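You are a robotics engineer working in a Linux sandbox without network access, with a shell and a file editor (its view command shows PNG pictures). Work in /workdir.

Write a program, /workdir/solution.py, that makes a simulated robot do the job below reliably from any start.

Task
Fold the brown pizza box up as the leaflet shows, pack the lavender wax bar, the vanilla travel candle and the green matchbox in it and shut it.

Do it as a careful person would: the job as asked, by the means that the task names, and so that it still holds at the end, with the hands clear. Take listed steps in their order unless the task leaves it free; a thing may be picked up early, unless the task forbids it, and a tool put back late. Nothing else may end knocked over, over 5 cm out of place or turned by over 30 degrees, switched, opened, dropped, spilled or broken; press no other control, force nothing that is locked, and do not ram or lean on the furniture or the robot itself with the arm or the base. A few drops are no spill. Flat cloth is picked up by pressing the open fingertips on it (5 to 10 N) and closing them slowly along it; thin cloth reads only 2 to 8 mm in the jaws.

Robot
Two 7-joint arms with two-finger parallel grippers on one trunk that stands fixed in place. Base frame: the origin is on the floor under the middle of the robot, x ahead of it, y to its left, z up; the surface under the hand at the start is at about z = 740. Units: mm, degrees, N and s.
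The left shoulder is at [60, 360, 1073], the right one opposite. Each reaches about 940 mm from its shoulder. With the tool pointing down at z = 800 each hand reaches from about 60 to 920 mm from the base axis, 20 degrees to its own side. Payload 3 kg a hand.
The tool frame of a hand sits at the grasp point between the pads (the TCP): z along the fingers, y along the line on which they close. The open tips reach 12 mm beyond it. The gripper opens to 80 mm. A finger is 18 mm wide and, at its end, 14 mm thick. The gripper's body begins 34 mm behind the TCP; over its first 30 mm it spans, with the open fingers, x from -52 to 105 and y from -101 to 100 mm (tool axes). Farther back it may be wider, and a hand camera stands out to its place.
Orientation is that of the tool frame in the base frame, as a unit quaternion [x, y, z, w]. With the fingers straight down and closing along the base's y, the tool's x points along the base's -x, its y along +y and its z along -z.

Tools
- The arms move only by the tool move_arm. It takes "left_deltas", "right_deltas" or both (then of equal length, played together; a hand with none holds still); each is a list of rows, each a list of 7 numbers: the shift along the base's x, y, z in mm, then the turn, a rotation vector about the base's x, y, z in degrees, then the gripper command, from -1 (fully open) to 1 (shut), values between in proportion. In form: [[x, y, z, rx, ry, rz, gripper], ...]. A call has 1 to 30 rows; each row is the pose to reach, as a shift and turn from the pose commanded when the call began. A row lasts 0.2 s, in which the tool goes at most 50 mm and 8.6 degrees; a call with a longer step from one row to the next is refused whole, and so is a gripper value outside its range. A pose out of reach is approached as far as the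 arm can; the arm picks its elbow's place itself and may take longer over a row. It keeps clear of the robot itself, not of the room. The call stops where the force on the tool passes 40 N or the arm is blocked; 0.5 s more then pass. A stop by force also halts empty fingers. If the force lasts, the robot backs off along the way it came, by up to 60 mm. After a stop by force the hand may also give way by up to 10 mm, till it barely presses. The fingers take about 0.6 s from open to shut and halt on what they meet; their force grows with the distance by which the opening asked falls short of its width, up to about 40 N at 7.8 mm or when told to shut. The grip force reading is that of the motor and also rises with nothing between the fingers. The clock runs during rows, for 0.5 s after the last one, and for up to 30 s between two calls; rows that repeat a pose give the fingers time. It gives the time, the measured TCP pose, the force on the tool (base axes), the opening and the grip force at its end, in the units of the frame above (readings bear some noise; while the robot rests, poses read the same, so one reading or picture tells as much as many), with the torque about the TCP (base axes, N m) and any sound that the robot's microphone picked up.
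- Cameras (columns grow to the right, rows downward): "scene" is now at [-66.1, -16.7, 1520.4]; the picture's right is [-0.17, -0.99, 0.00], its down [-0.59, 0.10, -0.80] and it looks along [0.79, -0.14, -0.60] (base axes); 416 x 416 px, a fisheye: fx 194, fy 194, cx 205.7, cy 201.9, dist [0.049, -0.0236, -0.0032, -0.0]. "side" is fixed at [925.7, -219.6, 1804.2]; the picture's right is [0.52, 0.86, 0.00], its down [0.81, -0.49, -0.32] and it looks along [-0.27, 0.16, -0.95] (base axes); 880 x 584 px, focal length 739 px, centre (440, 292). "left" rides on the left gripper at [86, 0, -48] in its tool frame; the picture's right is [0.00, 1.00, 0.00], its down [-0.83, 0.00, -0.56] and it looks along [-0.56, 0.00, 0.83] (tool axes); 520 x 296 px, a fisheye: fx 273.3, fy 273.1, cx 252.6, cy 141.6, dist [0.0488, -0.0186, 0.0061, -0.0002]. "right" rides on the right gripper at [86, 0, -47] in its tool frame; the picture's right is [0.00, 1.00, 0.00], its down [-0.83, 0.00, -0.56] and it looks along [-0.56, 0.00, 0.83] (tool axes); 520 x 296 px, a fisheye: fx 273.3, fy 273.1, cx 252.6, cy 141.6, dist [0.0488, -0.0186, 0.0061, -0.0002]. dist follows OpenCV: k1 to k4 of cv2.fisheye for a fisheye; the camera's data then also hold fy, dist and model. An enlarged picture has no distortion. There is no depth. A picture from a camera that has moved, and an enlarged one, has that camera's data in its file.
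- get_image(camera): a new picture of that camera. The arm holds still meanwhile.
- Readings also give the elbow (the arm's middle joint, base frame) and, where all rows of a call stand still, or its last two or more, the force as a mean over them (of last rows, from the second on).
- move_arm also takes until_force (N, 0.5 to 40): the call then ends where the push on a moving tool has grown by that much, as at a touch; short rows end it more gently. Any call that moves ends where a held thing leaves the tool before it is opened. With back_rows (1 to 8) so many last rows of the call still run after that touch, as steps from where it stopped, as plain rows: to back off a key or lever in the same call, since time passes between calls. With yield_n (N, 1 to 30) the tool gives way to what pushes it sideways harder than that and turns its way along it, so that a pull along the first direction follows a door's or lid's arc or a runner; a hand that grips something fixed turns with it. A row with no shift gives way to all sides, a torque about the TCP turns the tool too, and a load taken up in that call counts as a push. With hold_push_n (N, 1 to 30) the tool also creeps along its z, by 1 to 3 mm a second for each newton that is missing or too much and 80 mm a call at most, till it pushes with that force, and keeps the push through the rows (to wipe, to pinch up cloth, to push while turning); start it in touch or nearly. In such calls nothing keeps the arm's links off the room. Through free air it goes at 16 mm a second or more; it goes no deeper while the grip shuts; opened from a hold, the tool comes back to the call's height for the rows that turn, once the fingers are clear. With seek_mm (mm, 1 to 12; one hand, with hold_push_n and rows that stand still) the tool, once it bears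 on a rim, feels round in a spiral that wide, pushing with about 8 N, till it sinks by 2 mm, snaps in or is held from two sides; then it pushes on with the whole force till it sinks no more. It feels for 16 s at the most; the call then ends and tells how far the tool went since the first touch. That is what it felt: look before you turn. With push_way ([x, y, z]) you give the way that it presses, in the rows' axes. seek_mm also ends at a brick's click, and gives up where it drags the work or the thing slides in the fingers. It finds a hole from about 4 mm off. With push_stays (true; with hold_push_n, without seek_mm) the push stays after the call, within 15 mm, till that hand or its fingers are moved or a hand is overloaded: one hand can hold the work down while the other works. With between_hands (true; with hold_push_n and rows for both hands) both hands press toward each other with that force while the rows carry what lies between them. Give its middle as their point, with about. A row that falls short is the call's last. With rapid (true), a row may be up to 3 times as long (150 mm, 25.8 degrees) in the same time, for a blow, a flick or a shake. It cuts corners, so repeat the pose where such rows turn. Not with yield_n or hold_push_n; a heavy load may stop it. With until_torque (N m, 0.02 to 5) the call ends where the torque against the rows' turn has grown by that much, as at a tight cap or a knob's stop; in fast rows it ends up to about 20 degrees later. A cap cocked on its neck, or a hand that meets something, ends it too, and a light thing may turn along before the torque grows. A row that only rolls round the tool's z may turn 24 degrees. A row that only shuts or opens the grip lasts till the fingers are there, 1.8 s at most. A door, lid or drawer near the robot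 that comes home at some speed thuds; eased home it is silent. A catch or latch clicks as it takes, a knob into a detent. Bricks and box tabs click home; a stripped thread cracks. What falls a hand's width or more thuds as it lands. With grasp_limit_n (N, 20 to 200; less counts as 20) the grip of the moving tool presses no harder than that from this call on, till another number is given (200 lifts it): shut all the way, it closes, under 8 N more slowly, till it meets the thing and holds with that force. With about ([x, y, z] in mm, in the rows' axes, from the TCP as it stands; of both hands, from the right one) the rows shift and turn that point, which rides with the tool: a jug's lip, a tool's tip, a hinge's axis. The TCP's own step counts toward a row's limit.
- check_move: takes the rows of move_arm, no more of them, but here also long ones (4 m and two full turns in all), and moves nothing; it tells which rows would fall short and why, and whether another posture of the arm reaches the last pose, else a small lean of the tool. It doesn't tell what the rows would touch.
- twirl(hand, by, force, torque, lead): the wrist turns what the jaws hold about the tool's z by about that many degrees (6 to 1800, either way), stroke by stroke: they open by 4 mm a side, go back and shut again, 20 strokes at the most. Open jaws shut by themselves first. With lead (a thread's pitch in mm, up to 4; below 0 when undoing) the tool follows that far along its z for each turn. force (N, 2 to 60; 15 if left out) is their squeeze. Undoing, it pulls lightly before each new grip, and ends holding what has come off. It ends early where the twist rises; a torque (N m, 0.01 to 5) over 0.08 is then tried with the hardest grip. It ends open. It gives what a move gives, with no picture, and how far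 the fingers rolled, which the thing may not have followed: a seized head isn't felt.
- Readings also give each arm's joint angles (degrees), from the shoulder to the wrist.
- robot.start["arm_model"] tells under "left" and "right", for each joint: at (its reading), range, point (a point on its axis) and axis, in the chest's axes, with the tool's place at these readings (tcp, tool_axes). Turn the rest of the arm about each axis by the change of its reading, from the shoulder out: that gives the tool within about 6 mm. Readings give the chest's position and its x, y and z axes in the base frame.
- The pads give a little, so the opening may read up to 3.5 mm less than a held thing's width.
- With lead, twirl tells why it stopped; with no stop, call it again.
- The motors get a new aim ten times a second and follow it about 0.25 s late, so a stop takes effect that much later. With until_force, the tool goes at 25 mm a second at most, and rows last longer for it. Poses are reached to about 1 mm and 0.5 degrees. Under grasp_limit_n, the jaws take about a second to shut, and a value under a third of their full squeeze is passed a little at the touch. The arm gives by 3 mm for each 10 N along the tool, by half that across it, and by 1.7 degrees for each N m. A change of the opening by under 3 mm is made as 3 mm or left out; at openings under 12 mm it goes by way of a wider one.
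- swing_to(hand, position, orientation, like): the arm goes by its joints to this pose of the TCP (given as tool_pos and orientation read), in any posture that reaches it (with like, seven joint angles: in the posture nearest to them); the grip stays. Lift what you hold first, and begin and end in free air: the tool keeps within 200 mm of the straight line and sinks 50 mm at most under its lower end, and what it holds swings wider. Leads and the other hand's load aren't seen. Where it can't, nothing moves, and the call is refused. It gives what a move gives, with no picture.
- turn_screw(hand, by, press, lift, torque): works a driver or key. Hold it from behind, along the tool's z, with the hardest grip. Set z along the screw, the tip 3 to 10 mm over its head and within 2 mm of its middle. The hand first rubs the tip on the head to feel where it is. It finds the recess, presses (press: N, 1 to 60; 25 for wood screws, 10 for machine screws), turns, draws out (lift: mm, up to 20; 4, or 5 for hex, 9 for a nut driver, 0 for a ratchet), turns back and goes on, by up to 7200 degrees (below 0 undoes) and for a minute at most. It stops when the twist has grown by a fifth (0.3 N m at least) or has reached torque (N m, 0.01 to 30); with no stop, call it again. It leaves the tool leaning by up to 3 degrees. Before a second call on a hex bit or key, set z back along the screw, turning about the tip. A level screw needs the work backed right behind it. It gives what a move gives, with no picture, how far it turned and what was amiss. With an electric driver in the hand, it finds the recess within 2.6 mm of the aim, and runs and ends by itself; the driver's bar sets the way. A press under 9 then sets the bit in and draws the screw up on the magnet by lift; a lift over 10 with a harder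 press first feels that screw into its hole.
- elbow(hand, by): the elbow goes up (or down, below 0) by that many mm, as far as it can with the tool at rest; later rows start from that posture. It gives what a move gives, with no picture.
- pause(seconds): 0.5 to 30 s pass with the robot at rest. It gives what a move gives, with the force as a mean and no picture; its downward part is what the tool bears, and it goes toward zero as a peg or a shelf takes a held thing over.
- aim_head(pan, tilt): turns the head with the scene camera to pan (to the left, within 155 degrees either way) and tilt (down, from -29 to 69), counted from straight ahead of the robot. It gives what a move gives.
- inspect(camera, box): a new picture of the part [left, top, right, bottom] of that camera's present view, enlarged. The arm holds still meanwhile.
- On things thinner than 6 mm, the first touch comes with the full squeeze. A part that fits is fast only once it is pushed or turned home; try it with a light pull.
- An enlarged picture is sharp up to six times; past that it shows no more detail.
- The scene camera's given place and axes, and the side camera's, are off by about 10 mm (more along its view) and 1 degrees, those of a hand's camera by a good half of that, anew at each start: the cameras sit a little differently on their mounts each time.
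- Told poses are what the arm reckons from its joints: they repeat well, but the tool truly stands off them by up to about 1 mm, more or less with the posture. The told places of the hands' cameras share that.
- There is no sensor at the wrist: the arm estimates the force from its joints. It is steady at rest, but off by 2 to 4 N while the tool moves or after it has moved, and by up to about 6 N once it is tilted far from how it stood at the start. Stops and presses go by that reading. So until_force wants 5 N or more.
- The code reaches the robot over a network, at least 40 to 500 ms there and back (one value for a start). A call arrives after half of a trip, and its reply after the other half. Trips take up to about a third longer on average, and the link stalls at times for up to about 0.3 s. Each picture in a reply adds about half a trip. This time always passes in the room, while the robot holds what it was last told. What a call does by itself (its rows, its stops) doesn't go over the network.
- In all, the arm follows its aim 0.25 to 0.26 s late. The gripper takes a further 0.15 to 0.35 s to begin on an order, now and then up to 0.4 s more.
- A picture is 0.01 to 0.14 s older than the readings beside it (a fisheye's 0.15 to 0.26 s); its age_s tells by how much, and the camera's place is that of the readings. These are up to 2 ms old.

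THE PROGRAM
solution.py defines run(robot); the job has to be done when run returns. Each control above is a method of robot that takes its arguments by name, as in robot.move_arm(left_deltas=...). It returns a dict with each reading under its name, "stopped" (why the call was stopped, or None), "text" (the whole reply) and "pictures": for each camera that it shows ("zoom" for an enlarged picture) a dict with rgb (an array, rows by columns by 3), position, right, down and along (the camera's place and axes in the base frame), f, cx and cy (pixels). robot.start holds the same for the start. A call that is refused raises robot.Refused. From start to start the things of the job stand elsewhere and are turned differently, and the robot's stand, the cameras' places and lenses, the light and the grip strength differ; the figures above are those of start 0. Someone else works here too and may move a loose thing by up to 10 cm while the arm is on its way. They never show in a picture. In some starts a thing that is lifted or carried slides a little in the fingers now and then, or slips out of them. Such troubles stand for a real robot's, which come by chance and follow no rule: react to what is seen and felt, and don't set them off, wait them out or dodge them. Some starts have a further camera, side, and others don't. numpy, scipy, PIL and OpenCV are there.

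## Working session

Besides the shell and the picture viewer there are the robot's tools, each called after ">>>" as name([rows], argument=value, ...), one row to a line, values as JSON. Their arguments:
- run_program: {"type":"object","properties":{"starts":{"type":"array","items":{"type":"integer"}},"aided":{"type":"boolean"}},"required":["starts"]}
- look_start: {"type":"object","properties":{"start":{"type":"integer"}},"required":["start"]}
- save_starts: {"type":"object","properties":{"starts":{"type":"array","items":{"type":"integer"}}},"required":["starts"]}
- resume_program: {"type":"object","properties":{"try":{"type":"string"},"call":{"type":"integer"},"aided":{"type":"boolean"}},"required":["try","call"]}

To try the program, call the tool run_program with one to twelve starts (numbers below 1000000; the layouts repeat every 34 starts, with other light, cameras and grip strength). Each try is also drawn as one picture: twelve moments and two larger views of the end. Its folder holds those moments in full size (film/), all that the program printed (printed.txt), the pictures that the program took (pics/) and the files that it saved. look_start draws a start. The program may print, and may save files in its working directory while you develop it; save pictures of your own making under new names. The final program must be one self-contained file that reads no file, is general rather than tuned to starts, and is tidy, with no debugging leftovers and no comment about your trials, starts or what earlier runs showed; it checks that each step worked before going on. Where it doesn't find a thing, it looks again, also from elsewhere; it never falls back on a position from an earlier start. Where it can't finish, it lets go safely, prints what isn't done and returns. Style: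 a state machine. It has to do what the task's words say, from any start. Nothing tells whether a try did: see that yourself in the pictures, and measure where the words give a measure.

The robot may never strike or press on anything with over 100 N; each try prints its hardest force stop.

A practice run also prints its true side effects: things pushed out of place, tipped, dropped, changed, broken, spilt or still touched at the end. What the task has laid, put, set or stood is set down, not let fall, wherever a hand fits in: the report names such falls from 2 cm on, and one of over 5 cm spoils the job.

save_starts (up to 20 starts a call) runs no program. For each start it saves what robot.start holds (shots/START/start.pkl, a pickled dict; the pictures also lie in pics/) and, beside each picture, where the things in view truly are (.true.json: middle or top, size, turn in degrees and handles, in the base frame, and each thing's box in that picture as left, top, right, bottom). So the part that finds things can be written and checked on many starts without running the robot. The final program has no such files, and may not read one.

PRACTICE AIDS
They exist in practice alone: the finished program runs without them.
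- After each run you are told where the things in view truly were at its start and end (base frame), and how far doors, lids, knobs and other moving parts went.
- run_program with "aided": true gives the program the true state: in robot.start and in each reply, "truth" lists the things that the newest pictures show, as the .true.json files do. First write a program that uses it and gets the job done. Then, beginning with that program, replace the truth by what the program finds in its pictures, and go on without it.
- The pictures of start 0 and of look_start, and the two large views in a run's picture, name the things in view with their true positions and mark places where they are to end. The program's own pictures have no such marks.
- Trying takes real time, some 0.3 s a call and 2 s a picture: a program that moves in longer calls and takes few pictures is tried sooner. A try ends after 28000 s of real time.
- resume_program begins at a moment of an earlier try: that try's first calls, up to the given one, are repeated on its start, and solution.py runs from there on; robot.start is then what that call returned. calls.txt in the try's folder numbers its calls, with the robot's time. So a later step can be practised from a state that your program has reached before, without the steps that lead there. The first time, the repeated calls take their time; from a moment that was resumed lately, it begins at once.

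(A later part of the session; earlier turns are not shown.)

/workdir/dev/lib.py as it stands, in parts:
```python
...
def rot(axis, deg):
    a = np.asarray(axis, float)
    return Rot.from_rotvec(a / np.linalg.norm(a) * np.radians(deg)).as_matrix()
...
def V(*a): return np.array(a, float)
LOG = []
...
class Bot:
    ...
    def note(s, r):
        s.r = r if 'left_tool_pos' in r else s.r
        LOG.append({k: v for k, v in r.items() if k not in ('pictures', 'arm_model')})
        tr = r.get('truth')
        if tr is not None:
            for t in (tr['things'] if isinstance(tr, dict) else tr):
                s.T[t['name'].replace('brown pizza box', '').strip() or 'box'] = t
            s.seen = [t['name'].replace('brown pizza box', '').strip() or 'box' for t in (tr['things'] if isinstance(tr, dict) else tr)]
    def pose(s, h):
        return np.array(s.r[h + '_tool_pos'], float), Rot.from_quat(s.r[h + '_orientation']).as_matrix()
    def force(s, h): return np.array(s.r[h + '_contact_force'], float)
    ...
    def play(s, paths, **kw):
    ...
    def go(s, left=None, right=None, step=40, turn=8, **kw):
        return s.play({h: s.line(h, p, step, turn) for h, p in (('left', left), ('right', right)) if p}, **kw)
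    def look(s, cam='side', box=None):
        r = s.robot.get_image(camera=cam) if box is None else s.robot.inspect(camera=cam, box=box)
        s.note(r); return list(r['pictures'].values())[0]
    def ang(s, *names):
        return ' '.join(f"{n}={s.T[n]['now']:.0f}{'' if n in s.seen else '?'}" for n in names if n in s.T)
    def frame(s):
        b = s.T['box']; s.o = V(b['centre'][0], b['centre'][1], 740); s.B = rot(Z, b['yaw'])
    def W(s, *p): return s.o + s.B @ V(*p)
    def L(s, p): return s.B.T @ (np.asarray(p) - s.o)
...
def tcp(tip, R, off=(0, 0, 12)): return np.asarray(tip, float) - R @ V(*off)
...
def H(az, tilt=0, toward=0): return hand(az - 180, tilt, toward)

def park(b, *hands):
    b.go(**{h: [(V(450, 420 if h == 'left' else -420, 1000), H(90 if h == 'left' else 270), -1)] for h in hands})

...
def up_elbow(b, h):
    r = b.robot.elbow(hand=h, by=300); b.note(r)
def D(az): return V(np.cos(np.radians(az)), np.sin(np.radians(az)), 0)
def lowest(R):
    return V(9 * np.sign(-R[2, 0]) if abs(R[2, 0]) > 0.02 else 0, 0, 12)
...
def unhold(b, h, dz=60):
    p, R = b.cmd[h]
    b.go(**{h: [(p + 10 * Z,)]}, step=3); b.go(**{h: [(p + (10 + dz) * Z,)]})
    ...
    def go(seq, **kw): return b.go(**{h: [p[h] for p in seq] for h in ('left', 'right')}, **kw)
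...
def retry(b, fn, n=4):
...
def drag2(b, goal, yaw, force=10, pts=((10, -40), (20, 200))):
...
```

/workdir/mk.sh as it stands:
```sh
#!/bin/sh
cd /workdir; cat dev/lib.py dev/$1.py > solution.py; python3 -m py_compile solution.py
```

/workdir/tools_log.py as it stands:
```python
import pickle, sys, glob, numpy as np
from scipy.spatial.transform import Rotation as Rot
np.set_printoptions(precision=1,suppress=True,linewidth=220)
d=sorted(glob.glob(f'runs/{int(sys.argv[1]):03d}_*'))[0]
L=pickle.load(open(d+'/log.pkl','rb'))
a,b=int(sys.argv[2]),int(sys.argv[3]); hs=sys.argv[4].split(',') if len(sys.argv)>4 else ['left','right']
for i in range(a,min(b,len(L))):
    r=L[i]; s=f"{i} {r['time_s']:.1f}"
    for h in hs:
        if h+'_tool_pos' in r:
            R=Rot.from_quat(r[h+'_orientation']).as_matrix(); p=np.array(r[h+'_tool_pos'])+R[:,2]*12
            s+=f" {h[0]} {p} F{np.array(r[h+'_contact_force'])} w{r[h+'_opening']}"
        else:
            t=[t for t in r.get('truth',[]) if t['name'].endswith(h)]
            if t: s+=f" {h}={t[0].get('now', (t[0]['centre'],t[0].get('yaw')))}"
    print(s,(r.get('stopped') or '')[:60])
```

>>> run_program(starts=[28], aided=true)

```text
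start 28: the program ran to its end; ended at 110 s after 79 calls; force stops 4, the hardest at 40 N; side effects: none; picture: runs/029_start28/film.png
truly, at the start (base frame, mm): brown pizza box middle [598.0, 5.0, 741.0], turned 0.0 degrees; lavender wax bar middle [671.0, -320.0, 749.0], turned -143.0 degrees; brown pizza box inside top [598.0, 7.0, 743.0], turned 0.0 degrees; vanilla travel candle middle [507.0, -354.0, 751.0], turned -128.0 degrees; green matchbox middle [715.0, -224.0, 748.0], turned -108.0 degrees; brown pizza box left side middle [493.0, 4.0, 741.0], turned to 0.0 degrees (shut 90.0, open 0.0); brown pizza box left back ear middle [492.0, 114.0, 741.0], turned to 0.0 degrees (shut 90.0, open 0.0); brown pizza box back wall middle [598.0, 116.0, 741.0], turned to -0.0 degrees (shut 90.0, open 0.0); brown pizza box left front ear middle [493.0, -108.0, 741.0], turned to -0.0 degrees (shut 90.0, open 0.0); brown pizza box left lid wing middle [501.0, 224.0, 741.0], turned to 0.0 degrees (shut 90.0, open 0.0); brown pizza box front wall middle [599.0, -106.0, 741.0], turned to -0.0 degrees (shut 90.0, open 0.0); brown pizza box lid middle [597.0, 221.0, 741.0], turned to 0.0 degrees (shut 90.0, open 0.0); brown pizza box wall top middle [599.0, -133.0, 741.0], turned to -0.0 degrees (shut 90.0, open 0.0); brown pizza box right side middle [704.0, 6.0, 741.0], turned to 0.0 degrees (shut 90.0, open 0.0); brown pizza box right back ear middle [703.0, 116.0, 741.0], turned to 0.0 degrees (shut 90.0, open 0.0); brown pizza box inner wall middle [599.0, -160.0, 741.0], turned to 0.0 degrees (shut 90.0, open 0.0)
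truly, at the end (base frame, mm): brown pizza box middle [581.0, 107.0, 741.0], turned -3.0 degrees; lavender wax bar middle [671.0, -320.0, 749.0], turned -143.0 degrees; brown pizza box inside top [581.0, 109.0, 743.0], turned -3.0 degrees; vanilla travel candle middle [507.0, -354.0, 751.0], turned -128.0 degrees; green matchbox middle [715.0, -224.0, 748.0], turned -108.0 degrees; brown pizza box left lid wing middle [498.0, 332.0, 742.0], turned to 0.3 degrees (shut 90.0, open 0.0); brown pizza box front wall middle [575.0, -3.0, 742.0], turned to 0.1 degrees (shut 90.0, open 0.0); brown pizza box wall top middle [573.0, -31.0, 742.0], turned to -0.0 degrees (shut 90.0, open 0.0); brown pizza box left back ear middle [482.0, 223.0, 744.0], turned to 0.2 degrees (shut 90.0, open 0.0); brown pizza box left side middle [476.0, 113.0, 743.0], turned to 4.7 degrees (shut 90.0, open 0.0); brown pizza box inner wall middle [571.0, -58.0, 742.0], turned to -0.0 degrees (shut 90.0, open 0.0); brown pizza box right side middle [687.0, 101.0, 742.0], turned to 0.1 degrees (shut 90.0, open 0.0); brown pizza box left front ear middle [469.0, 1.0, 743.0], turned to 0.0 degrees (shut 90.0, open 0.0); brown pizza box right front ear middle [680.0, -11.0, 742.0], turned to 0.0 degrees (shut 90.0, open 0.0); brown pizza box lid middle [594.0, 323.0, 741.0], turned to -0.0 degrees (shut 90.0, open 0.0); brown pizza box back wall middle [588.0, 218.0, 741.0], turned to 0.0 degrees (shut 90.0, open 0.0)
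truly, parts that move: brown pizza box left side turns from 90 (shut) to 0 (open) degrees: 0 at the start, 0 to 15.6 on the way, 4.7 at the end; brown pizza box left back ear turns from 90 (shut) to 0 (open) degrees: 0 at the start, 0 to 0.2 on the way, 0.2 at the end; brown pizza box back wall turns from 90 (shut) to 0 (open) degrees: -0 at the start, -0 to -0 on the way, 0 at the end; brown pizza box left front ear turns from 90 (shut) to 0 (open) degrees: -0 at the start, -0 to 0.1 on the way, 0 at the end; brown pizza box left lid wing turns from 90 (shut) to 0 (open) degrees: 0 at the start, 0 to 0.3 on the way, 0.3 at the end; brown pizza box front wall turns from 90 (shut) to 0 (open) degrees: -0 at the start, -0 to 0.2 on the way, 0.1 at the end; brown pizza box lid turns from 90 (shut) to 0 (open) degrees: 0 at the start, 0 to 0 on the way, -0 at the end; brown pizza box wall top turns from 90 (shut) to 0 (open) degrees: -0 at the start, -0 to -0 on the way, -0 at the end
[598.   5. 740.]
STOP stopped in row 7 (right hand): the force on the tool passed its limit at 40
drag error [ 29. -66.] 1.0
drag error [ 9. -2.] 1.0
drag error [ 3. -1.] 1.0
STOP stopped in row 3 (right hand): the force on the tool passed its limit at 40
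TEXT the left forearm leant on something, up to 15 N
TEXT the left forearm leant on something, up to 14 N
STOP stopped in row 4 (right hand): the force on the tool passed its limit at 40
STOP stopped in row 4 (right hand): the force on the tool passed its limit at 40
left side: r 47.1 f 7.6 | 10: 7 r46 -0,0 | 22: 14 r42 5,-3 | 34: 5 r41 -0,0 | 46: 5 r38 -0,-0 | 52: 5 r35 1,1 | rest 4.7 [2.  0.1] -3.0
aborted
```

```bash
cd /workdir; python3 tools_log.py 29 0 80 left,right,box,"left side" | cut -c1-250
```

```text
0 0.0 l [482.6  50.1 990.4] F[0. 0. 0.] w80.0 r [ 545.4 -379.6 1006.6] F[0. 0. 0.] w80.0 box=([598.0, 5.0, 741.0], 0.0) left side=0.0 
1 3.2 l [449.9 420.7 987.7] F[-0.3  1.9 -0.1] w80.0 r [ 449.9 -419.4  988.5] F[ 0.2 -0.5  0.9] w80.0 box=([598.0, 5.0, 741.0], 0.0) 
2 6.5 l [618.  196.6 748.2] F[ 0.1  1.1 -0.4] w0.0 r [607.8 -26.1 749.6] F[ 0.1  0.4 -0.4] w0.0 box=([598.0, 5.0, 741.0], 0.0) left side=0.0 
3 8.3 l [617.8 196.4 744.9] F[-3.7  0.9 11.4] w0.0 r [607.9 -26.3 745.2] F[-2.4 -0.9  8.7] w0.0 box=([598.0, 5.0, 741.0], 0.0) left side=0.0 
4 10.3 l [602.4 238.4 745.1] F[1.5 0.9 0.1] w0.0 r [593.   16.8 745.9] F[-2.3  0.7  4.7] w0.6 box=([589.0, 44.0, 741.0], 1.0) left side=0.1 stopped in row 7 (right hand): the force on the tool passed 
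5 11.6 l [603.2 238.9 755.1] F[0.7 1.7 1.4] w0.0 r [593.3  17.2 755.2] F[-0.5  0.2 -1.1] w0.0 box=([589.0, 44.0, 741.0], 1.0) left side=0.1 
6 12.4 l [602.8 237.9 784.6] F[-1.1  1.6  0.9] w0.0 r [593.   16.7 785. ] F[ 1.2  1.  -0.1] w0.0 box=([589.0, 44.0, 741.0], 1.0) left side=0.1 
7 13.5 l [606.4 236.  747.8] F[-0.1  0.9  0.6] w0.0 r [600.   13.4 748.9] F[ 0.   0.4 -0.3] w0.0 box=([589.0, 44.0, 741.0], 1.0) left side=0.1 
8 15.3 l [606.1 235.5 744.7] F[-4.2  1.2 11.5] w0.0 r [599.7  13.5 745.4] F[-3.6 -1.  10. ] w0.0 box=([589.0, 44.0, 741.0], 1.0) left side=0.1 
9 17.9 l [580.4 305.1 745. ] F[ 2.1 -4.5 12.3] w0.0 r [570.2  83.2 745.4] F[ 1.7 -2.6 10.1] w0.0 box=([570.0, 106.0, 741.0], 1.0) left side=0.1 
10 19.2 l [578.7 306.7 749.6] F[ 1.3  2.1 -0.9] w0.0 r [567.6  84.4 750.2] F[-1.3 -0.1  0.1] w0.0 box=([569.0, 108.0, 742.0], 1.0) left side=0.1 
11 20.0 l [578.4 307.  779.4] F[-1.   1.1  1. ] w0.0 r [567.5  83.7 779.4] F[0.9 0.8 0.1] w0.0 box=([569.0, 108.0, 742.0], 1.0) left side=0.1 
12 21.0 l [586.7 298.9 748.5] F[0.9 0.3 2.1] w0.0 r [580.1  77.5 749.5] F[ 1.  -0.1 -0.8] w0.0 box=([569.0, 108.0, 742.0], 1.0) left side=0.1 
13 22.8 l [586.1 299.5 744.8] F[-2.3  0.4 11.9] w0.0 r [579.8  77.1 745.3] F[-2.6 -2.3  8.9] w0.0 box=([569.0, 108.0, 741.0], 1.0) left side=0.1 
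14 23.8 l [582.6 301.1 744.8] F[ 2.8 -1.4 10.2] w0.0 r [572.9  78.5 745.6] F[ 3.8 -1.9  7.1] w0.0 box=([565.0, 109.0, 741.0], 1.0) left side=0.1 
15 25.2 l [580.1 301.9 749.9] F[0.5 0.4 2.3] w0.0 r [569.3  79.2 750. ] F[ 1.4 -0.3  0.1] w0.0 box=([563.0, 109.0, 742.0], 1.0) left side=0.1 
16 26.1 l [579.8 301.7 780.4] F[-0.1  0.5 -1.8] w0.0 r [569.4  79.6 781. ] F[-0.5 -1.1  0.5] w0.0 box=([563.0, 109.0, 742.0], 1.0) left side=0.1 
17 27.3 l [558.1 407.  828.3] F[ 0.7 -0.5 -0.2] w0.0 r [564.6  52.  827.8] F[ 0.   0.3 -1.1] w0.0 box=([563.0, 109.0, 742.0], 1.0) left side=0.1 
18 29.1 l [420.1 304.3 828. ] F[1.2 0.6 0.4] w0.0 r [564.5  52.3 827.8] F[ 0.2  0.4 -1.3] w0.0 box=([563.0, 109.0, 742.0], 1.0) left side=0.1 
19 29.9 l [420.  304.4 828.1] F[1.5 0.4 0.7] w0.0 r [564.6  52.4 827.9] F[ 0.2  0.6 -1.2] w0.0 box=([563.0, 109.0, 742.0], 1.0) left side=0.1 
20 31.6 l [420.2 304.3 828. ] F[0.2 2.5 0. ] w0.0 r [564.4  62.9 747.8] F[0.1 1.1 0.1] w80.0 box=([563.0, 109.0, 742.0], 1.0) left side=0.1 
21 34.0 l [419.8 304.1 828.3] F[0.3 2.4 0. ] w0.0 r [565.   63.4 745.2] F[-6.6 -4.7 22.7] w80.0 box=([564.0, 110.0, 741.0], 1.0) left side=0.1 
22 36.7 l [413.4 153.6 747.3] F[-0.5 -0.2  0.9] w0.0 r [565.2  63.5 745.2] F[-6.1 -4.  22.5] w80.0 box=([564.0, 110.0, 741.0], 1.0) left side=0.1 
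23 38.1 l [415.6 154.4 742.3] F[-1.   0.2  0.5] w0.0 r [565.2  63.5 745.2] F[-3.9 -1.7 20.8] w80.0 box=([564.0, 110.0, 741.0], 1.0) left side=0.1 
24 39.5 l [420.4 154.  742.5] F[ 0.3  0.9 -0.9] w0.0 r [565.3  63.5 745.2] F[-4.6 -2.7 22. ] w80.0 box=([564.0, 110.0, 741.0], 1.0) left side=0.1 
25 40.5 l [422.3 154.9 742.6] F[-4.9  2.5 -0.4] w0.0 r [566.1  63.4 745.4] F[-2.9 -1.3 21.6] w80.0 box=([565.0, 110.0, 741.0], 1.0) left side=0.0 
26 41.4 l [422.8 155.  742.6] F[-7.   2.9  0.8] w0.0 r [566.4  63.4 745.4] F[-1.9 -0.9 21.2] w80.0 box=([565.0, 110.0, 741.0], 1.0) left side=-0.0 
27 42.2 l [423.1 154.9 742.3] F[-7.9  2.8  1. ] w0.0 r [566.5  63.4 745.4] F[-1.8 -1.  21.1] w80.0 box=([566.0, 110.0, 741.0], 1.0) left side=-0.0 
28 43.4 l [425.  154.5 744.1] F[ 2.1 -0.3  0.7] w0.0 r [567.5  62.6 745.6] F[-0.1  1.   3.9] w80.0 box=([568.0, 109.0, 741.0], 0.0) left side=1.1 stopped in row 3 (right hand): the force on the tool passed 
29 44.5 l [423.3 155.1 847.6] F[ 2.6  0.  -0.9] w0.0 r [567.1  63.  745.6] F[-0.2  1.1  3.6] w80.0 box=([568.0, 109.0, 741.0], 0.0) left side=1.1 
30 45.7 l [424.2 154.6 847.8] F[ 1.8  0.7 -1.3] w0.0 r [566.8  63.  847.6] F[-0.3  1.3 -0.1] w80.0 box=([567.0, 109.0, 741.0], 0.0) left side=1.1 
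31 47.1 l [426.2 307.  827.5] F[ 0.4 -1.   0.8] w0.0 r [567.   63.2 847.6] F[ 0.1  1.  -0.3] w80.0 box=([567.0, 109.0, 741.0], 0.0) left side=1.1 
32 48.0 l [426.2 306.5 827.5] F[-0.1 -0.6  0.7] w0.0 r [566.9  63.3 847.7] F[ 0.   1.1 -0.3] w80.0 box=([567.0, 109.0, 741.0], 0.0) left side=1.1 
33 49.3 l [426.  306.5 827.7] F[-0.5  0.  -0.4] w0.0 r [566.5  63.4 748. ] F[-1.1 -1.4 -0.3] w80.0 box=([567.0, 109.0, 741.0], 0.0) left side=1.1 
34 51.7 l [425.8 306.2 828.1] F[-0.4  0.  -0.4] w0.0 r [566.7  63.2 745. ] F[-8.1 -5.9 23. ] w80.0 box=([568.0, 110.0, 741.0], 0.0) left side=1.1 
35 53.6 l [417.4 156.  747.3] F[ 0.5 -0.9 -0.5] w0.0 r [567.   63.4 745. ] F[-7.3 -4.9 22.7] w80.0 box=([568.0, 110.0, 741.0], 0.0) left side=1.1 
36 54.8 l [419.6 156.7 741.8] F[0.1 1.1 1.1] w0.0 r [567.   63.4 745. ] F[-7.2 -5.1 22.9] w80.0 box=([568.0, 110.0, 741.0], 0.0) left side=1.1 
37 56.2 l [423.6 156.7 741.6] F[ 0.7 -1.4  0.2] w0.0 r [567.1  63.4 745. ] F[-9.9  1.7 26.5] w80.0 box=([568.0, 110.0, 741.0], 0.0) left side=1.1 
38 57.2 l [426.1 156.8 741.8] F[-3.2  0.5 -1.6] w0.0 r [567.5  63.6 745.2] F[-5.9 -4.2 22.1] w80.0 box=([569.0, 110.0, 741.0], 0.0) left side=0.8 
39 58.1 l [427.3 157.1 741.2] F[-5.8  3.3  0. ] w0.0 r [568.3  64.  745.3] F[-4.  -4.2 21.9] w80.0 box=([569.0, 110.0, 741.0], 0.0) left side=0.4 
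40 58.9 l [428.3 157.3 741.4] F[-6.3  3.5 -0.7] w0.0 r [569.   63.8 745.4] F[-2.8 -4.1 21.5] w80.0 box=([570.0, 110.0, 741.0], 0.0) left side=0.5 
41 59.7 l [428.8 157.4 741.1] F[-6.5  2.2 -1.1] w0.0 r [569.3  63.8 745.4] F[-1.  -2.9 19.7] w80.0 box=([571.0, 110.0, 741.0], 0.0) left side=0.2 
42 60.5 l [429.4 157.4 741. ] F[-7.5  4.4  1.5] w0.0 r [569.7  63.7 745.2] F[-0.8 -3.3 20.6] w80.0 box=([571.0, 110.0, 741.0], 0.0) left side=0.0 
43 61.9 l [430.9 157.5 747.3] F[-7.2  3.2 -2. ] w0.0 r [570.4  63.7 745.3] F[ 0.6 -3.1 19.8] w80.0 box=([572.0, 110.0, 741.0], 0.0) left side=7.5 
44 63.3 l [433.4 157.9 753.8] F[-8.1  4.1 -2.8] w0.0 r [571.1  63.4 745.2] F[ 2.1 -2.6 19.5] w80.0 box=([573.0, 109.0, 741.0], -1.0) left side=15.6 
45 64.7 l [436.6 158.  758.7] F[2.5 0.5 0.1] w0.0 r [572.   63.2 745.7] F[ 0.1 -0.5  1.5] w80.0 box=([576.0, 108.0, 742.0], -2.0) left side=3.7 stopped in row 4 (right hand): the force on the tool passed 
46 65.9 l [436.6 158.1 847.4] F[ 1.5 -1.1 -0.5] w0.0 r [571.9  63.  745.7] F[0.3 0.8 1.9] w80.0 box=([576.0, 108.0, 741.0], -2.0) left side=3.7 
47 67.1 l [436.9 158.  847.7] F[1.  0.7 0. ] w0.0 r [571.9  63.1 847.2] F[ 0.1  0.3 -0.8] w80.0 box=([576.0, 108.0, 742.0], -2.0) left side=3.7 
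48 68.5 l [443.4 310.2 828.2] F[ 2.  -0.2  0.7] w0.0 r [572.3  63.1 847.7] F[-0.2  0.  -0.5] w80.0 box=([576.0, 108.0, 742.0], -2.0) left side=3.7 
49 69.3 l [443.4 309.9 828.1] F[1.8 1.  1.2] w0.0 r [572.1  63.3 847.7] F[-0.1 -0.1 -0.5] w80.0 box=([576.0, 108.0, 742.0], -2.0) left side=3.7 
50 70.5 l [443.3 309.8 828.2] F[0.4 0.1 0.3] w0.0 r [574.9  61.9 747.7] F[0.5 0.2 0.5] w80.0 box=([576.0, 108.0, 742.0], -2.0) left side=3.7 
51 72.9 l [443.3 309.8 828.6] F[ 0.6 -0.1  0.3] w0.0 r [575.3  62.1 745.1] F[-4.8 -3.4 21.6] w80.0 box=([576.0, 108.0, 741.0], -2.0) left side=3.7 
52 74.8 l [427.6 159.9 747.5] F[ 1.9  1.7 -1.3] w0.0 r [575.4  62.1 745.1] F[-3.5 -4.  21.1] w80.0 box=([577.0, 108.0, 741.0], -2.0) left side=3.7 
53 76.0 l [430.  159.9 742.3] F[ 2.   1.1 -0.3] w0.0 r [575.5  62.2 745.1] F[-3.5 -4.1 20.9] w80.0 box=([577.0, 108.0, 741.0], -2.0) left side=3.7 
54 77.4 l [435.8 159.4 742.8] F[-0.4  1.2  1.9] w0.0 r [575.5  62.2 745.1] F[-3.4 -4.  21.3] w80.0 box=([577.0, 108.0, 741.0], -2.0) left side=3.7 
55 78.4 l [436.8 159.9 742.2] F[-2.9  1.5  2.6] w0.0 r [575.6  62.2 745.1] F[-2.8 -3.8 21. ] w80.0 box=([577.0, 108.0, 741.0], -2.0) left side=3.4 
56 79.4 l [437.  159.9 742.1] F[-9.4  2.1  5.5] w0.0 r [575.7  62.3 745.1] F[-3.  -4.  20.6] w80.0 box=([577.0, 108.0, 741.0], -2.0) left side=3.3 
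57 80.7 l [439.3 160.5 746. ] F[1.1 0.7 0.6] w0.0 r [576.5  62.  745.5] F[-0.4 -1.   0.5] w80.0 box=([579.0, 107.0, 741.0], -3.0) left side=5.8 stopped in row 4 (right hand): the force on the tool passed 
58 81.9 l [438.1 160.2 847.9] F[2.  1.  2.1] w0.0 r [576.6  62.1 745.5] F[-0.9 -0.3  0.1] w80.0 box=([580.0, 107.0, 741.0], -3.0) left side=5.8 
59 83.1 l [438.6 160.2 848. ] F[1.1 0.2 2.5] w0.0 r [576.1  61.6 847.3] F[-0.2  0.8 -0.8] w80.0 box=([580.0, 107.0, 741.0], -3.0) left side=5.8 
60 84.5 l [450.1 311.  827.7] F[-0.7 -0.7 -0.3] w0.0 r [576.3  62.1 847.7] F[-0.9  0.7  0. ] w80.0 box=([580.0, 107.0, 741.0], -3.0) left side=5.8 
61 85.3 l [450.1 310.9 827.6] F[ 0.2  0.3 -0.9] w0.0 r [576.4  62.1 847.6] F[-0.7  0.8 -0.1] w80.0 box=([580.0, 107.0, 741.0], -3.0) left side=5.8 
62 86.5 l [450.  310.9 827.6] F[ 1.7  0.6 -0.6] w0.0 r [578.   61.4 748. ] F[ 0.1  0.6 -0.3] w80.0 box=([580.0, 107.0, 741.0], -3.0) left side=5.8 
63 88.9 l [449.7 310.8 827.9] F[ 1.8  0.6 -0.6] w0.0 r [578.2  61.5 745.2] F[-5.7 -1.7 19. ] w80.0 box=([580.0, 108.0, 741.0], -3.0) left side=5.8 
64 90.8 l [432.1 161.9 747. ] F[1.5 1.  0.4] w0.0 r [578.3  61.5 745.2] F[-5.6 -1.5 18.9] w80.0 box=([580.0, 108.0, 741.0], -3.0) left side=5.8 
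65 92.0 l [434.7 161.4 742.4] F[1.7 0.5 1.1] w0.0 r [578.4  61.5 745.2] F[-5.8 -1.5 19.5] w80.0 box=([580.0, 108.0, 741.0], -3.0) left side=5.8 
66 93.4 l [436.8 161.7 742.4] F[-7.4  3.5  5.8] w0.0 r [578.4  61.5 745.2] F[-5.  -1.4 18.7] w80.0 box=([580.0, 108.0, 741.0], -3.0) left side=5.8 
67 94.8 l [441.  161.3 749.5] F[0.3 1.9 0. ] w0.0 r [578.5  61.6 745.2] F[-4.9 -1.4 18.5] w80.0 box=([580.0, 108.0, 741.0], -3.0) left side=6.6 
68 96.2 l [444.7 161.5 756.9] F[-5.7  2.9 -1. ] w0.0 r [580.   61.4 745.2] F[-2.  -0.8 18. ] w80.0 box=([582.0, 108.0, 741.0], -3.0) left side=14.1 
69 97.5 l [451.5 160.8 764.9] F[0.3 0.6 0.1] w0.0 r [580.2  61.4 745.2] F[-1.4 -0.4 17.2] w80.0 box=([582.0, 108.0, 741.0], -3.0) left side=4.7 
70 98.9 l [459.1 160.4 770.4] F[ 0.1  1.  -0.1] w0.0 r [580.2  61.4 745.2] F[-1.2 -0.2 17. ] w80.0 box=([582.0, 108.0, 741.0], -3.0) left side=4.7 
71 100.0 l [463.6 160.4 770.7] F[0.4 2.1 1.4] w0.0 r [580.2  61.4 745.2] F[-1.5 -0.5 17.5] w80.0 box=([582.0, 108.0, 741.0], -3.0) left side=4.7 
72 102.6 l [437.6 161.6 772.6] F[ 0.7  0.3 -0.7] w0.0 r [580.2  61.4 745.2] F[-2.1 -0.7 18.4] w80.0 box=([582.0, 108.0, 741.0], -3.0) left side=4.7 
73 103.6 l [437.6 201.3 797.4] F[ 1.6 -1.1  1.3] w0.0 r [580.2  61.4 745.2] F[-1.2 -0.7 17.3] w80.0 box=([582.0, 108.0, 741.0], -3.0) left side=4.7 
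74 104.8 l [459.7 311.4 828.6] F[ 1.6 -0.7  1.2] w0.0 r [580.2  61.4 745.1] F[-1.9 -0.9 17.8] w80.0 box=([582.0, 108.0, 741.0], -3.0) left side=4.7 
75 105.7 l [459.6 310.7 828.2] F[ 1.2 -0.4  0.5] w0.0 r [580.2  61.4 745.1] F[-0.8 -0.8 18.8] w80.0 box=([582.0, 108.0, 741.0], -3.0) left side=4.7 
76 107.1 l [459.8 310.9 828. ] F[ 1.2 -0.4  0.5] w0.0 r [578.   60.8 745.5] F[0.3 0.4 1.6] w80.0 box=([581.0, 107.0, 741.0], -3.0) left side=4.7 
77 108.0 l [460.  310.9 827.9] F[ 0.6  0.1 -0.1] w0.0 r [577.7  61.1 804.5] F[-0.2 -0.4 -0.5] w80.0 box=([581.0, 107.0, 741.0], -3.0) left side=4.7 
78 108.8 l [459.9 311.2 846.9] F[ 0.6 -0.9  0.9] w0.0 r [578.1  61.1 804.6] F[ 0.2 -0.2 -0.6] w80.0 box=([581.0, 107.0, 741.0], -3.0) left side=4.7 
79 109.8 l [459.9 311.3 847.8] F[ 1.8 -0.7  0.9] w0.0 r [577.9  60.6 847.6] F[-0.3  0.7 -0.7] w80.0 box=([581.0, 107.0, 741.0], -3.0) left side=4.7 
```

```bash
cd /workdir
cat >> dev/lib.py <<'EOF'

GIVE = 0.42
class Pair:
    """a holder pressing on the blank and a pusher working on a panel"""
    def __init__(s, b, holder='right', pusher='left', press=22): s.b = b; s.h = holder; s.p = pusher; s.press = press
    def hold(s, u, v, R0, g=-1):
        b = s.b; R = b.B @ R0; off = lowest(R)
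        b.go(**{s.h: [(tcp(b.W(u, v, 70), R, off), R, g), (tcp(b.W(u, v, 6), R, off),)]})
        b.go(**{s.h: [(tcp(b.W(u, v, 3 - 12 * GIVE), R, off),)]}, step=2)
        for i in range(2): s.step(None, V(0, 0, 0))
    def step(s, path, push):
        """plays the pusher's rows while the holder takes up the push expected at their end (force on the pusher)"""
        b = s.b; want = V(-push[0], -push[1], s.press)
        p, R = b.cmd[s.h]; d = (b.force(s.h) - want) * GIVE * 0.8
        n = len(path) if path else 2
        rows = {s.h: [(p + d * (i + 1) / n, R, b.g[s.h]) for i in range(n)]}
        if path: rows[s.p] = path
        b.play(rows)
    def setup(s, R0, hinge, out, width):
        b = s.b; s.R = R = b.B @ R0; s.n = n = b.B @ D(out); s.o = b.W(hinge[0], hinge[1], 1.4); s.width = width
        s.off = lowest(R); t = R.T @ -n
        if abs(t[1]) > 0.7: s.off[1] = 14 * np.sign(t[1])
        else: s.off[0] = 9 * np.sign(t[0])
    def P(s, q, extra=0): return (tcp(s.o + s.n * q[0] + Z * q[1] + extra, s.R, s.off), s.R, 1)
    def where(s):
        p, R = s.b.pose(s.p); q = p + R @ s.off - s.o
        return V(q @ s.n, q[2])
    def push(s):
        F = s.b.force(s.p); return V(F @ s.n, F[2])
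    def corner(s, th):
        a = np.radians(th); return V(s.width * np.cos(a) + 1.5 * np.sin(a), s.width * np.sin(a) - 1.5 * np.cos(a))
    def lift(s, name, th0, top, Hn, z0=0.5, fresh=True):
        b = s.b; c = s.corner(th0); q = V(c[0] + 6, z0 - 1.4)
        if fresh: b.go(**{s.p: [s.P(q + V(1, 60)), s.P(q + V(0, 8))]})
        b.go(**{s.p: [s.P(q)]}, step=3)
        q[0] -= 4
        for i in range(10):
            f = s.push()[0]
            if f > Hn - 1: break
            d = 3 if f < 2.5 else min((Hn - f) * GIVE, 3)
            q[0] -= d
            s.step([s.P(q + V(d / 2, 0)), s.P(q)], s.n * (f + d / GIVE if f >= 2.5 else 2))
        msg = f'{name}: at {s.where()} f {s.push()} hold {b.B.T @ b.force(s.h)}'
        last = th0
        for th in np.linspace(th0, top, int((top - th0) / 15) + 2)[1:]:
            q[0] -= np.clip((Hn - s.push()[0]) * GIVE * 0.7, -2, 2)
            s.step([s.P(q + s.corner(a) - c) for a in np.linspace(last, th, 5)[1:]], s.n * Hn); last = th
            msg += f" | {th:.0f}: {b.T[name]['now']:.0f} {s.where()} {s.push()}"
        e = q + s.corner(top) - c
        s.step([s.P(e + (q + V(Hn * GIVE + 8, 8) - e) * t) for t in np.linspace(0, 1, 9)[1:]], V(0, 0, 0))
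        print(msg, '| rest', b.T[name]['now'], b.L(b.T['box']['centre'])[:2], b.T['box']['yaw'])
        return b.T[name]['now']
    def edge(s, th, grip):
        a = np.radians(th); c, sn = np.cos(a), np.sin(a)
        if th < 90: return s.corner(th) - V(0, grip)
        return V((s.width - grip) * c + 1.5 * sn, (s.width - grip) * sn - 1.5 * c)
    def bend(s, name, th0, top, grip, rest=0, wait=0):
        b = s.b; last = th0; err = V(0, 0); msg = name
        b.go(**{s.p: [s.P(s.edge(th0, grip) + V(5, 0))]}, step=10)
        def load(th):
            a = np.radians(th); M = min(11 * max(th - th0, 0), 165 + 4.4 * th)
            return M / (s.width - grip) * V(np.sin(a), -np.cos(a))
        for th in np.linspace(th0, top, int((top - th0) / 20) + 2)[1:]:
            s.step([s.P(s.edge(a, grip) - GIVE * load(a) + err) for a in np.linspace(last, th, 5)[1:]], s.n * load(th)[0]); last = th
            err += 0.7 * (s.edge(th, grip) - s.where())
            msg += f" | {th:.0f}:{b.T[name]['now']:.0f} {s.push()}"
        if wait:
            b.note(b.robot.pause(seconds=wait)); msg += f" later {b.T[name]['now']} {s.push()}"
        th1 = rest or 0.6 * (top - 15) - 10
        ths = np.linspace(top, th1, 10)[1:]
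        s.step([s.P(s.edge(a, grip) + (err - GIVE * load(top)) * (a - th1) / (top - th1)) for a in ths], V(0, 0, 0))
        print(msg, '| rest', b.T[name]['now'], b.L(b.T['box']['centre'])[:2], b.T['box']['yaw'])
        return b.T[name]['now']
EOF
cat > dev/e15.py <<'EOF'
def main(robot):
    b = Bot(robot); b.frame(); print(b.o); park(b, 'left', 'right')
    drag2(b, (575, 110), 0); b.go(left=[(b.W(0, 300, 100),)], right=[(b.W(0, -60, 100),)])
    RH = H(270, 15, 270); RP = H(90, 15, 90); k = Pair(b)
    def first(name, s, out, z0):
        b.go(left=[(b.W(140 * s, 200, 100), b.B @ RP, 1)]); up_elbow(b, 'left')
        k.hold(0, -55, RH); b.frame(); k.setup(RP, (81.5 * s, 55), out, 48.1)
        b.go(left=[(b.W(140 * s, 80, 100),)])
        th = k.lift(name, 0, 30, 14, z0)
        th = k.lift(name, th, 58, 9, 1.5, fresh=False)
        b.go(left=[(b.W(150 * s, 70, 100),), (b.W(130 * s, 200, 100),)]); up_elbow(b, 'left'); unhold(b, 'right')
        if b.T[name]['now'] < 12: raise Abort
    retry(b, lambda: first('left side', -1, 180, 0.3), 2)
    retry(b, lambda: first('right side', 1, 0, 0.6), 2)
    print('calls', len(LOG))
    b.frame(); k.hold(0, -168, RH)
    for name, s, out, tops in (('right side', 1, 0, ((100, 0), (100, 25), (135, 0), (160, 0))), ('left side', -1, 180, ((170, 0),))):
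        b.frame(); k.setup(RP, (81.5 * s, -40), out, 48.1)
        th = b.T[name]['now']
        b.go(left=[(b.W(s * 140, 60, 100), b.B @ RP), k.P(V(k.edge(th, 10)[0] + 8, 70))])
        for top, wait in tops:
            th = k.bend(name, th, top, 10, wait=wait)
        b.go(left=[(b.cmd['left'][0] + 50 * Z,), (b.W(s * 100, 150, 110),)]); up_elbow(b, 'left')
    unhold(b, 'right'); park(b, 'left', 'right')
    b.note(robot.pause(seconds=20)); b.look('side'); print(b.ang('left side', 'right side'))
EOF
./mk.sh e15
```

```text
(no output)
```

>>> run_program(starts=[28], aided=true)

```text
start 28: the program ran to its end; ended at 208 s after 128 calls; force stops 3, the hardest at 44 N; side effects: order box inner is still touched; order box left side is still touched; picture: runs/030_start28/film.png
truly, at the start (base frame, mm): brown pizza box middle [598.0, 5.0, 741.0], turned 0.0 degrees; lavender wax bar middle [671.0, -320.0, 749.0], turned -143.0 degrees; brown pizza box inside top [598.0, 7.0, 743.0], turned 0.0 degrees; vanilla travel candle middle [507.0, -354.0, 751.0], turned -128.0 degrees; green matchbox middle [715.0, -224.0, 748.0], turned -108.0 degrees; brown pizza box left side middle [493.0, 4.0, 741.0], turned to 0.0 degrees (shut 90.0, open 0.0); brown pizza box left back ear middle [492.0, 114.0, 741.0], turned to 0.0 degrees (shut 90.0, open 0.0); brown pizza box back wall middle [598.0, 116.0, 741.0], turned to -0.0 degrees (shut 90.0, open 0.0); brown pizza box left front ear middle [493.0, -108.0, 741.0], turned to -0.0 degrees (shut 90.0, open 0.0); brown pizza box left lid wing middle [501.0, 224.0, 741.0], turned to 0.0 degrees (shut 90.0, open 0.0); brown pizza box front wall middle [599.0, -106.0, 741.0], turned to -0.0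 degrees (shut 90.0, open 0.0); brown pizza box lid middle [597.0, 221.0, 741.0], turned to 0.0 degrees (shut 90.0, open 0.0); brown pizza box wall top middle [599.0, -133.0, 741.0], turned to -0.0 degrees (shut 90.0, open 0.0); brown pizza box right side middle [704.0, 6.0, 741.0], turned to 0.0 degrees (shut 90.0, open 0.0); brown pizza box right back ear middle [703.0, 116.0, 741.0], turned to 0.0 degrees (shut 90.0, open 0.0); brown pizza box inner wall middle [599.0, -160.0, 741.0], turned to 0.0 degrees (shut 90.0, open 0.0)
truly, at the end (base frame, mm): brown pizza box middle [587.0, 103.0, 741.0], turned -2.0 degrees; lavender wax bar middle [671.0, -320.0, 749.0], turned -143.0 degrees; brown pizza box inside top [587.0, 105.0, 743.0], turned -2.0 degrees; vanilla travel candle middle [507.0, -354.0, 751.0], turned -128.0 degrees; green matchbox middle [715.0, -224.0, 748.0], turned -108.0 degrees; brown pizza box inner wall middle [580.0, -62.0, 741.0], turned to 0.3 degrees (shut 90.0, open 0.0); brown pizza box wall top middle [581.0, -35.0, 742.0], turned to -0.3 degrees (shut 90.0, open 0.0); brown pizza box left side middle [525.0, 106.0, 756.0], turned to 143.2 degrees (shut 90.0, open 0.0); brown pizza box front wall middle [582.0, -7.0, 742.0], turned to 0.0 degrees (shut 90.0, open 0.0); brown pizza box left front ear middle [515.0, -5.0, 762.0], turned to -15.1 degrees (shut 90.0, open 0.0); brown pizza box right front ear middle [670.0, -13.0, 765.0], turned to -4.3 degrees (shut 90.0, open 0.0); brown pizza box left back ear middle [525.0, 215.0, 762.0], turned to -15.4 degrees (shut 90.0, open 0.0); brown pizza box right side middle [672.0, 100.0, 765.0], turned to 80.6 degrees (shut 90.0, open 0.0); brown pizza box back wall middle [592.0, 214.0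, 742.0], turned to 0.0 degrees (shut 90.0, open 0.0); brown pizza box right back ear middle [679.0, 210.0, 765.0], turned to -4.5 degrees (shut 90.0, open 0.0); brown pizza box left lid wing middle [501.0, 327.0, 742.0], turned to 0.3 degrees (shut 90.0, open 0.0)
truly, parts that move: brown pizza box left side turns from 90 (shut) to 0 (open) degrees: 0 at the start, 0 to 143.3 on the way, 143.2 at the end; brown pizza box left back ear turns from 90 (shut) to 0 (open) degrees: 0 at the start, -15.4 to 0.1 on the way, -15.4 at the end; brown pizza box back wall turns from 90 (shut) to 0 (open) degrees: -0 at the start, -0 to 0.1 on the way, 0 at the end; brown pizza box left front ear turns from 90 (shut) to 0 (open) degrees: -0 at the start, -15.1 to -0 on the way, -15.1 at the end; brown pizza box left lid wing turns from 90 (shut) to 0 (open) degrees: 0 at the start, 0 to 0.3 on the way, 0.3 at the end; brown pizza box front wall turns from 90 (shut) to 0 (open) degrees: -0 at the start, -0.1 to 0.3 on the way, 0 at the end; brown pizza box lid turns from 90 (shut) to 0 (open) degrees: 0 at the start, -0.1 to 0 on the way, -0 at the end; brown pizza box wall top turns from 90 (shut) to 0 (open) degrees: -0 at the start, -0.3 to -0 on the way, -0.3 at the end
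[598.   5. 740.]
STOP stopped in row 11 (right hand): the force on the tool passed its limit at 4
drag error [ 15. -36.] 1.0
drag error [4. 0.] 1.0
left side: at [46.6 -1.6] f [13.8  5.3] hold [12.4  0.8 19.2] | 10: 9 [43.3  5.8] [ 8.7 -2. ] | 20: 18 [41.1 13.5] [11.3 -1.5] | 30: 2 [32.2 22.6] [-1.3 -0.9] | rest 2.2 [ 0.9 -4. ] -2.0
left side: at [41.5 -0.8] f [8.7 1.2] hold [ 7.   0.9 20.4] | 16: 14 [39.9 10.1] [ 8.  -2.6] | 30: 29 [35.1 21.4] [ 7.9 -0.2] | 44: 44 [27.4 31.5] [6.2 0.9] | 58: 61 [16.7 40.4] [7.6 3.4] | rest 22.6 [ 1.9 -4. ] -3.0
STOP stopped in row 4 (left hand): the force on the tool passed its limit at 40 
right side: at [46.   0.9] f [13.6 -0.9] hold [-13.2   0.3  22.3] | 10: 11 [44.5  7.8] [12.5 -1.7] | 20: 21 [42.3 16. ] [10.  -2.6] | 30: 33 [37.8 24.7] [ 8.8 -0.9] | rest 12.5 [-1. -0.] -2.0
right side: at [43.5  2.4] f [ 8.3 -0.1] hold [-8.3  1.2 22.4] | 24: 27 [40.7 10.6] [ 8.9 -1.7] | 35: 38 [36.  18.8] [7.2 0.7] | 47: 51 [29.  26.5] [ 6.9 -1. ] | 58: 63 [21.2 32. ] [ 5.4 -1.1] | rest 29.1 [-1. -0.] -2.0
calls 87
right side | 47:47 [3.1 1. ] | 64:67 [ 6.  -1.4] | 82:84 [6.1 2.7] | 100:103 [5.2 5.3] | rest 50.7 [0. 0.] -2.0
right side | 67:70 [2.9 1.8] | 84:88 [1.6 1.6] | 100:104 [5.3 2.3] later 104.3 [4.7 1.9] | rest 61.1 [0. 0.] -2.0
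right side | 80:83 [3.4 0.9] | 98:102 [4.5 2.2] | 117:121 [6.  3.3] | 135:136 [4.2 6.6] | rest 71.1 [1. 0.] -1.0
right side | 89:94 [3. 1.] | 107:112 [3.9 0.7] | 124:131 [4.3 1.8] | 142:139 [ 6.4 10. ] | 160:144 [ 4.7 23.7] | rest 80.8 [1. 0.] -1.0
STOP stopped in row 4 (left hand): the force on the tool passed its limit at 44 
aborted
```

```bash
cd /workdir
python3 - <<'EOF'
s=open('/workdir/dev/lib.py').read()
s=s.replace("""        rows = {s.h: [(p + d * (i + 1) / n, R, b.g[s.h]) for i in range(n)]}
""","""        twist = np.cross(path[-1][0] - p, -V(push[0], push[1], 0))[2] / 1000 if path else 0
        turn = np.clip((b.r[s.h + '_wrist_torque'][2] - twist) * 1.7 * 0.8, -2, 2)
        rows = {s.h: [(p + d * (i + 1) / n, rot(Z, turn * (i + 1) / n) @ R, b.g[s.h]) for i in range(n)]}
        if s.press is None: rows = {}
""")
s=s.replace("b = s.b; want = V(-push[0], -push[1], s.press)","b = s.b; want = V(-push[0], -push[1], s.press or 0)")
s=s.replace("M = min(11 * max(th - th0, 0), 165 + 4.4 * th)","M = min(8 * max(th - th0, 0), 230 + 0.4 * th)")
s+='''
def ear(k, name, R0, su, sv, top=140, r=37, z=28, wait=0):
    b = k.b; R = b.B @ R0
    def P(th, extra=0, z=z):
        a = np.radians(th); along = b.B @ V(-su * np.sin(a), sv * np.cos(a), 0); m = b.B @ V(su * np.cos(a), sv * np.sin(a), 0)
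        t = R.T @ m; gap = 9 * abs(t[0]) + 13 * abs(t[1]) + 1.5 + extra
        return (tcp(b.W(su * 83, sv * 83.3, z) + along * r + m * gap, R), R, 1)
    b.go(**{k.p: [P(0, 14, 90), P(0, 14)]}); msg = name; last = 0
    for th in (45, 90, 120, top):
        b.go(**{k.p: [P(a) for a in np.linspace(last, th, 5)[1:]]}); last = th
        msg += f" | {th}: {b.T[name]['now']:.0f} side {b.T[name.split()[0] + ' side']['now']:.0f} {b.B.T @ b.force(k.p)}"
    if wait: b.note(b.robot.pause(seconds=wait))
    b.go(**{k.p: [P(a) for a in np.linspace(top, 60, 8)[1:]] + [P(60, 0, 90)]})
    print(msg, 'rest', b.ang(name, name.split()[0] + ' side'), b.L(b.T['box']['centre'])[:2], b.T['box']['yaw'])
'''
open('/workdir/dev/lib.py','w').write(s)
EOF
cat > dev/e16.py <<'EOF'
def main(robot):
    b = Bot(robot); b.frame(); print(b.o); park(b, 'left', 'right')
    drag2(b, (575, 110), 0); b.go(left=[(b.W(0, 300, 100),)], right=[(b.W(0, -60, 100),)])
    RH = H(270, 15, 270); RP = H(90, 15, 90); k = Pair(b)
    def first(name, s, out, z0):
        b.go(left=[(b.W(140 * s, 200, 100), b.B @ RP, 1)]); up_elbow(b, 'left')
        k.hold(0, -55, RH); b.frame(); k.setup(RP, (81.5 * s, 55), out, 48.1)
        b.go(left=[(b.W(140 * s, 80, 100),)])
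        th = k.lift(name, 0, 30, 14, z0)
        th = k.lift(name, th, 58, 9, 1.5, fresh=False)
        b.go(left=[(b.W(150 * s, 70, 100),), (b.W(130 * s, 200, 100),)]); up_elbow(b, 'left'); unhold(b, 'right')
        if b.T[name]['now'] < 12: raise Abort
    retry(b, lambda: first('left side', -1, 180, 0.6), 2)
    retry(b, lambda: first('right side', 1, 0, 0.6), 2)
    print('calls', len(LOG))
    b.frame(); k.hold(0, -168, RH)
    for name, s, out, tops in (('right side', 1, 0, ((130, 10),)), ('left side', -1, 180, ((130, 30),))):
        b.frame(); k.setup(RP, (81.5 * s, -30), out, 48.1)
        th = b.T[name]['now']
        b.go(left=[(b.W(s * 140, 60, 100), b.B @ RP), k.P(V(k.edge(th, 10)[0] + 8, 70))])
        for top, wait in tops:
            th = k.bend(name, th, top, 10, wait=wait)
        b.go(left=[(b.cmd['left'][0] + 50 * Z,), (b.W(s * 100, 150, 110),)]); up_elbow(b, 'left')
    print('calls', len(LOG)); b.frame()
    ear(k, 'left back ear', H(90, 5, 90), -1, 1)
    ear(k, 'right back ear', H(90, 10, 150), 1, 1, wait=10)
    unhold(b, 'right', 90); b.go(right=[(b.W(0, -250, 120),)])
    k = Pair(b, 'left', 'right', 12); k.hold(0, 190, RP); b.frame()
    ear(k, 'left front ear', H(270, 5, 270), -1, -1, top=150)
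    ear(k, 'right front ear', H(270, 10, 210), 1, -1, top=150, wait=10)
    unhold(b, 'left', 90); print('calls', len(LOG))
    park(b, 'left', 'right'); b.look('side')
EOF
./mk.sh e16
```

```text
(no output)
```

>>> run_program(starts=[28], aided=true)

```text
start 28: the program ran to its end; ended at 80 s after 58 calls; force stops 4, the hardest at 40 N; side effects: none; picture: runs/031_start28/film.png
truly, at the start (base frame, mm): brown pizza box middle [598.0, 5.0, 741.0], turned 0.0 degrees; lavender wax bar middle [671.0, -320.0, 749.0], turned -143.0 degrees; brown pizza box inside top [598.0, 7.0, 743.0], turned 0.0 degrees; vanilla travel candle middle [507.0, -354.0, 751.0], turned -128.0 degrees; green matchbox middle [715.0, -224.0, 748.0], turned -108.0 degrees; brown pizza box left side middle [493.0, 4.0, 741.0], turned to 0.0 degrees (shut 90.0, open 0.0); brown pizza box left back ear middle [492.0, 114.0, 741.0], turned to 0.0 degrees (shut 90.0, open 0.0); brown pizza box back wall middle [598.0, 116.0, 741.0], turned to -0.0 degrees (shut 90.0, open 0.0); brown pizza box left front ear middle [493.0, -108.0, 741.0], turned to -0.0 degrees (shut 90.0, open 0.0); brown pizza box left lid wing middle [501.0, 224.0, 741.0], turned to 0.0 degrees (shut 90.0, open 0.0); brown pizza box front wall middle [599.0, -106.0, 741.0], turned to -0.0 degrees (shut 90.0, open 0.0); brown pizza box lid middle [597.0, 221.0, 741.0], turned to 0.0 degrees (shut 90.0, open 0.0); brown pizza box wall top middle [599.0, -133.0, 741.0], turned to -0.0 degrees (shut 90.0, open 0.0); brown pizza box right side middle [704.0, 6.0, 741.0], turned to 0.0 degrees (shut 90.0, open 0.0); brown pizza box right back ear middle [703.0, 116.0, 741.0], turned to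 0.0 degrees (shut 90.0, open 0.0); brown pizza box inner wall middle [599.0, -160.0, 741.0], turned to 0.0 degrees (shut 90.0, open 0.0)
truly, at the end (base frame, mm): brown pizza box middle [588.0, 95.0, 742.0], turned -7.0 degrees; lavender wax bar middle [671.0, -320.0, 749.0], turned -143.0 degrees; brown pizza box inside top [588.0, 97.0, 743.0], turned -7.0 degrees; vanilla travel candle middle [507.0, -354.0, 751.0], turned -128.0 degrees; green matchbox middle [715.0, -224.0, 748.0], turned -108.0 degrees; brown pizza box left side middle [483.0, 107.0, 742.0], turned to 0.5 degrees (shut 90.0, open 0.0); brown pizza box front wall middle [575.0, -15.0, 742.0], turned to 0.2 degrees (shut 90.0, open 0.0); brown pizza box left back ear middle [496.0, 217.0, 742.0], turned to 0.3 degrees (shut 90.0, open 0.0); brown pizza box wall top middle [572.0, -42.0, 742.0], turned to 0.0 degrees (shut 90.0, open 0.0); brown pizza box right side middle [693.0, 82.0, 742.0], turned to 0.2 degrees (shut 90.0, open 0.0); brown pizza box inner wall middle [568.0, -69.0, 742.0], turned to -0.0 degrees (shut 90.0, open 0.0); brown pizza box left front ear middle [470.0, -4.0, 742.0], turned to 0.1 degrees (shut 90.0, open 0.0); brown pizza box right front ear middle [679.0, -29.0, 742.0], turned to 0.0 degrees (shut 90.0, open 0.0); brown pizza box back wall middle [601.0, 205.0, 742.0], turned to -0.0 degrees (shut 90.0, open 0.0); brown pizza box left lid wing middle [519.0, 324.0, 742.0], turned to 0.3 degrees (shut 90.0, open 0.0); brown pizza box right back ear middle [706.0, 192.0, 742.0], turned to 0.3 degrees (shut 90.0, open 0.0)
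truly, parts that move: brown pizza box left side turns from 90 (shut) to 0 (open) degrees: 0 at the start, 0 to 7.2 on the way, 0.5 at the end; brown pizza box left back ear turns from 90 (shut) to 0 (open) degrees: 0 at the start, 0 to 0.3 on the way, 0.3 at the end; brown pizza box back wall turns from 90 (shut) to 0 (open) degrees: -0 at the start, -0 to 0.1 on the way, -0 at the end; brown pizza box left front ear turns from 90 (shut) to 0 (open) degrees: -0 at the start, -0 to 0.1 on the way, 0.1 at the end; brown pizza box left lid wing turns from 90 (shut) to 0 (open) degrees: 0 at the start, 0 to 0.3 on the way, 0.3 at the end; brown pizza box front wall turns from 90 (shut) to 0 (open) degrees: -0 at the start, -0 to 0.2 on the way, 0.2 at the end; brown pizza box lid turns from 90 (shut) to 0 (open) degrees: 0 at the start, -0.1 to 0 on the way, -0 at the end; brown pizza box wall top turns from 90 (shut) to 0 (open) degrees: -0 at the start, -0 to -0 on the way, 0 at the end
[598.   5. 740.]
STOP stopped in row 9 (right hand): the force on the tool passed its limit at 40
drag error [ 17. -55.] 1.0
STOP stopped in row 3 (right hand): the force on the tool passed its limit at 40
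drag error [ 17. -46.] 1.0
drag error [ 6. -1.] 2.0
STOP stopped in row 4 (right hand): the force on the tool passed its limit at 40
STOP stopped in row 2 (right hand): the force on the tool passed its limit at 40
aborted
```

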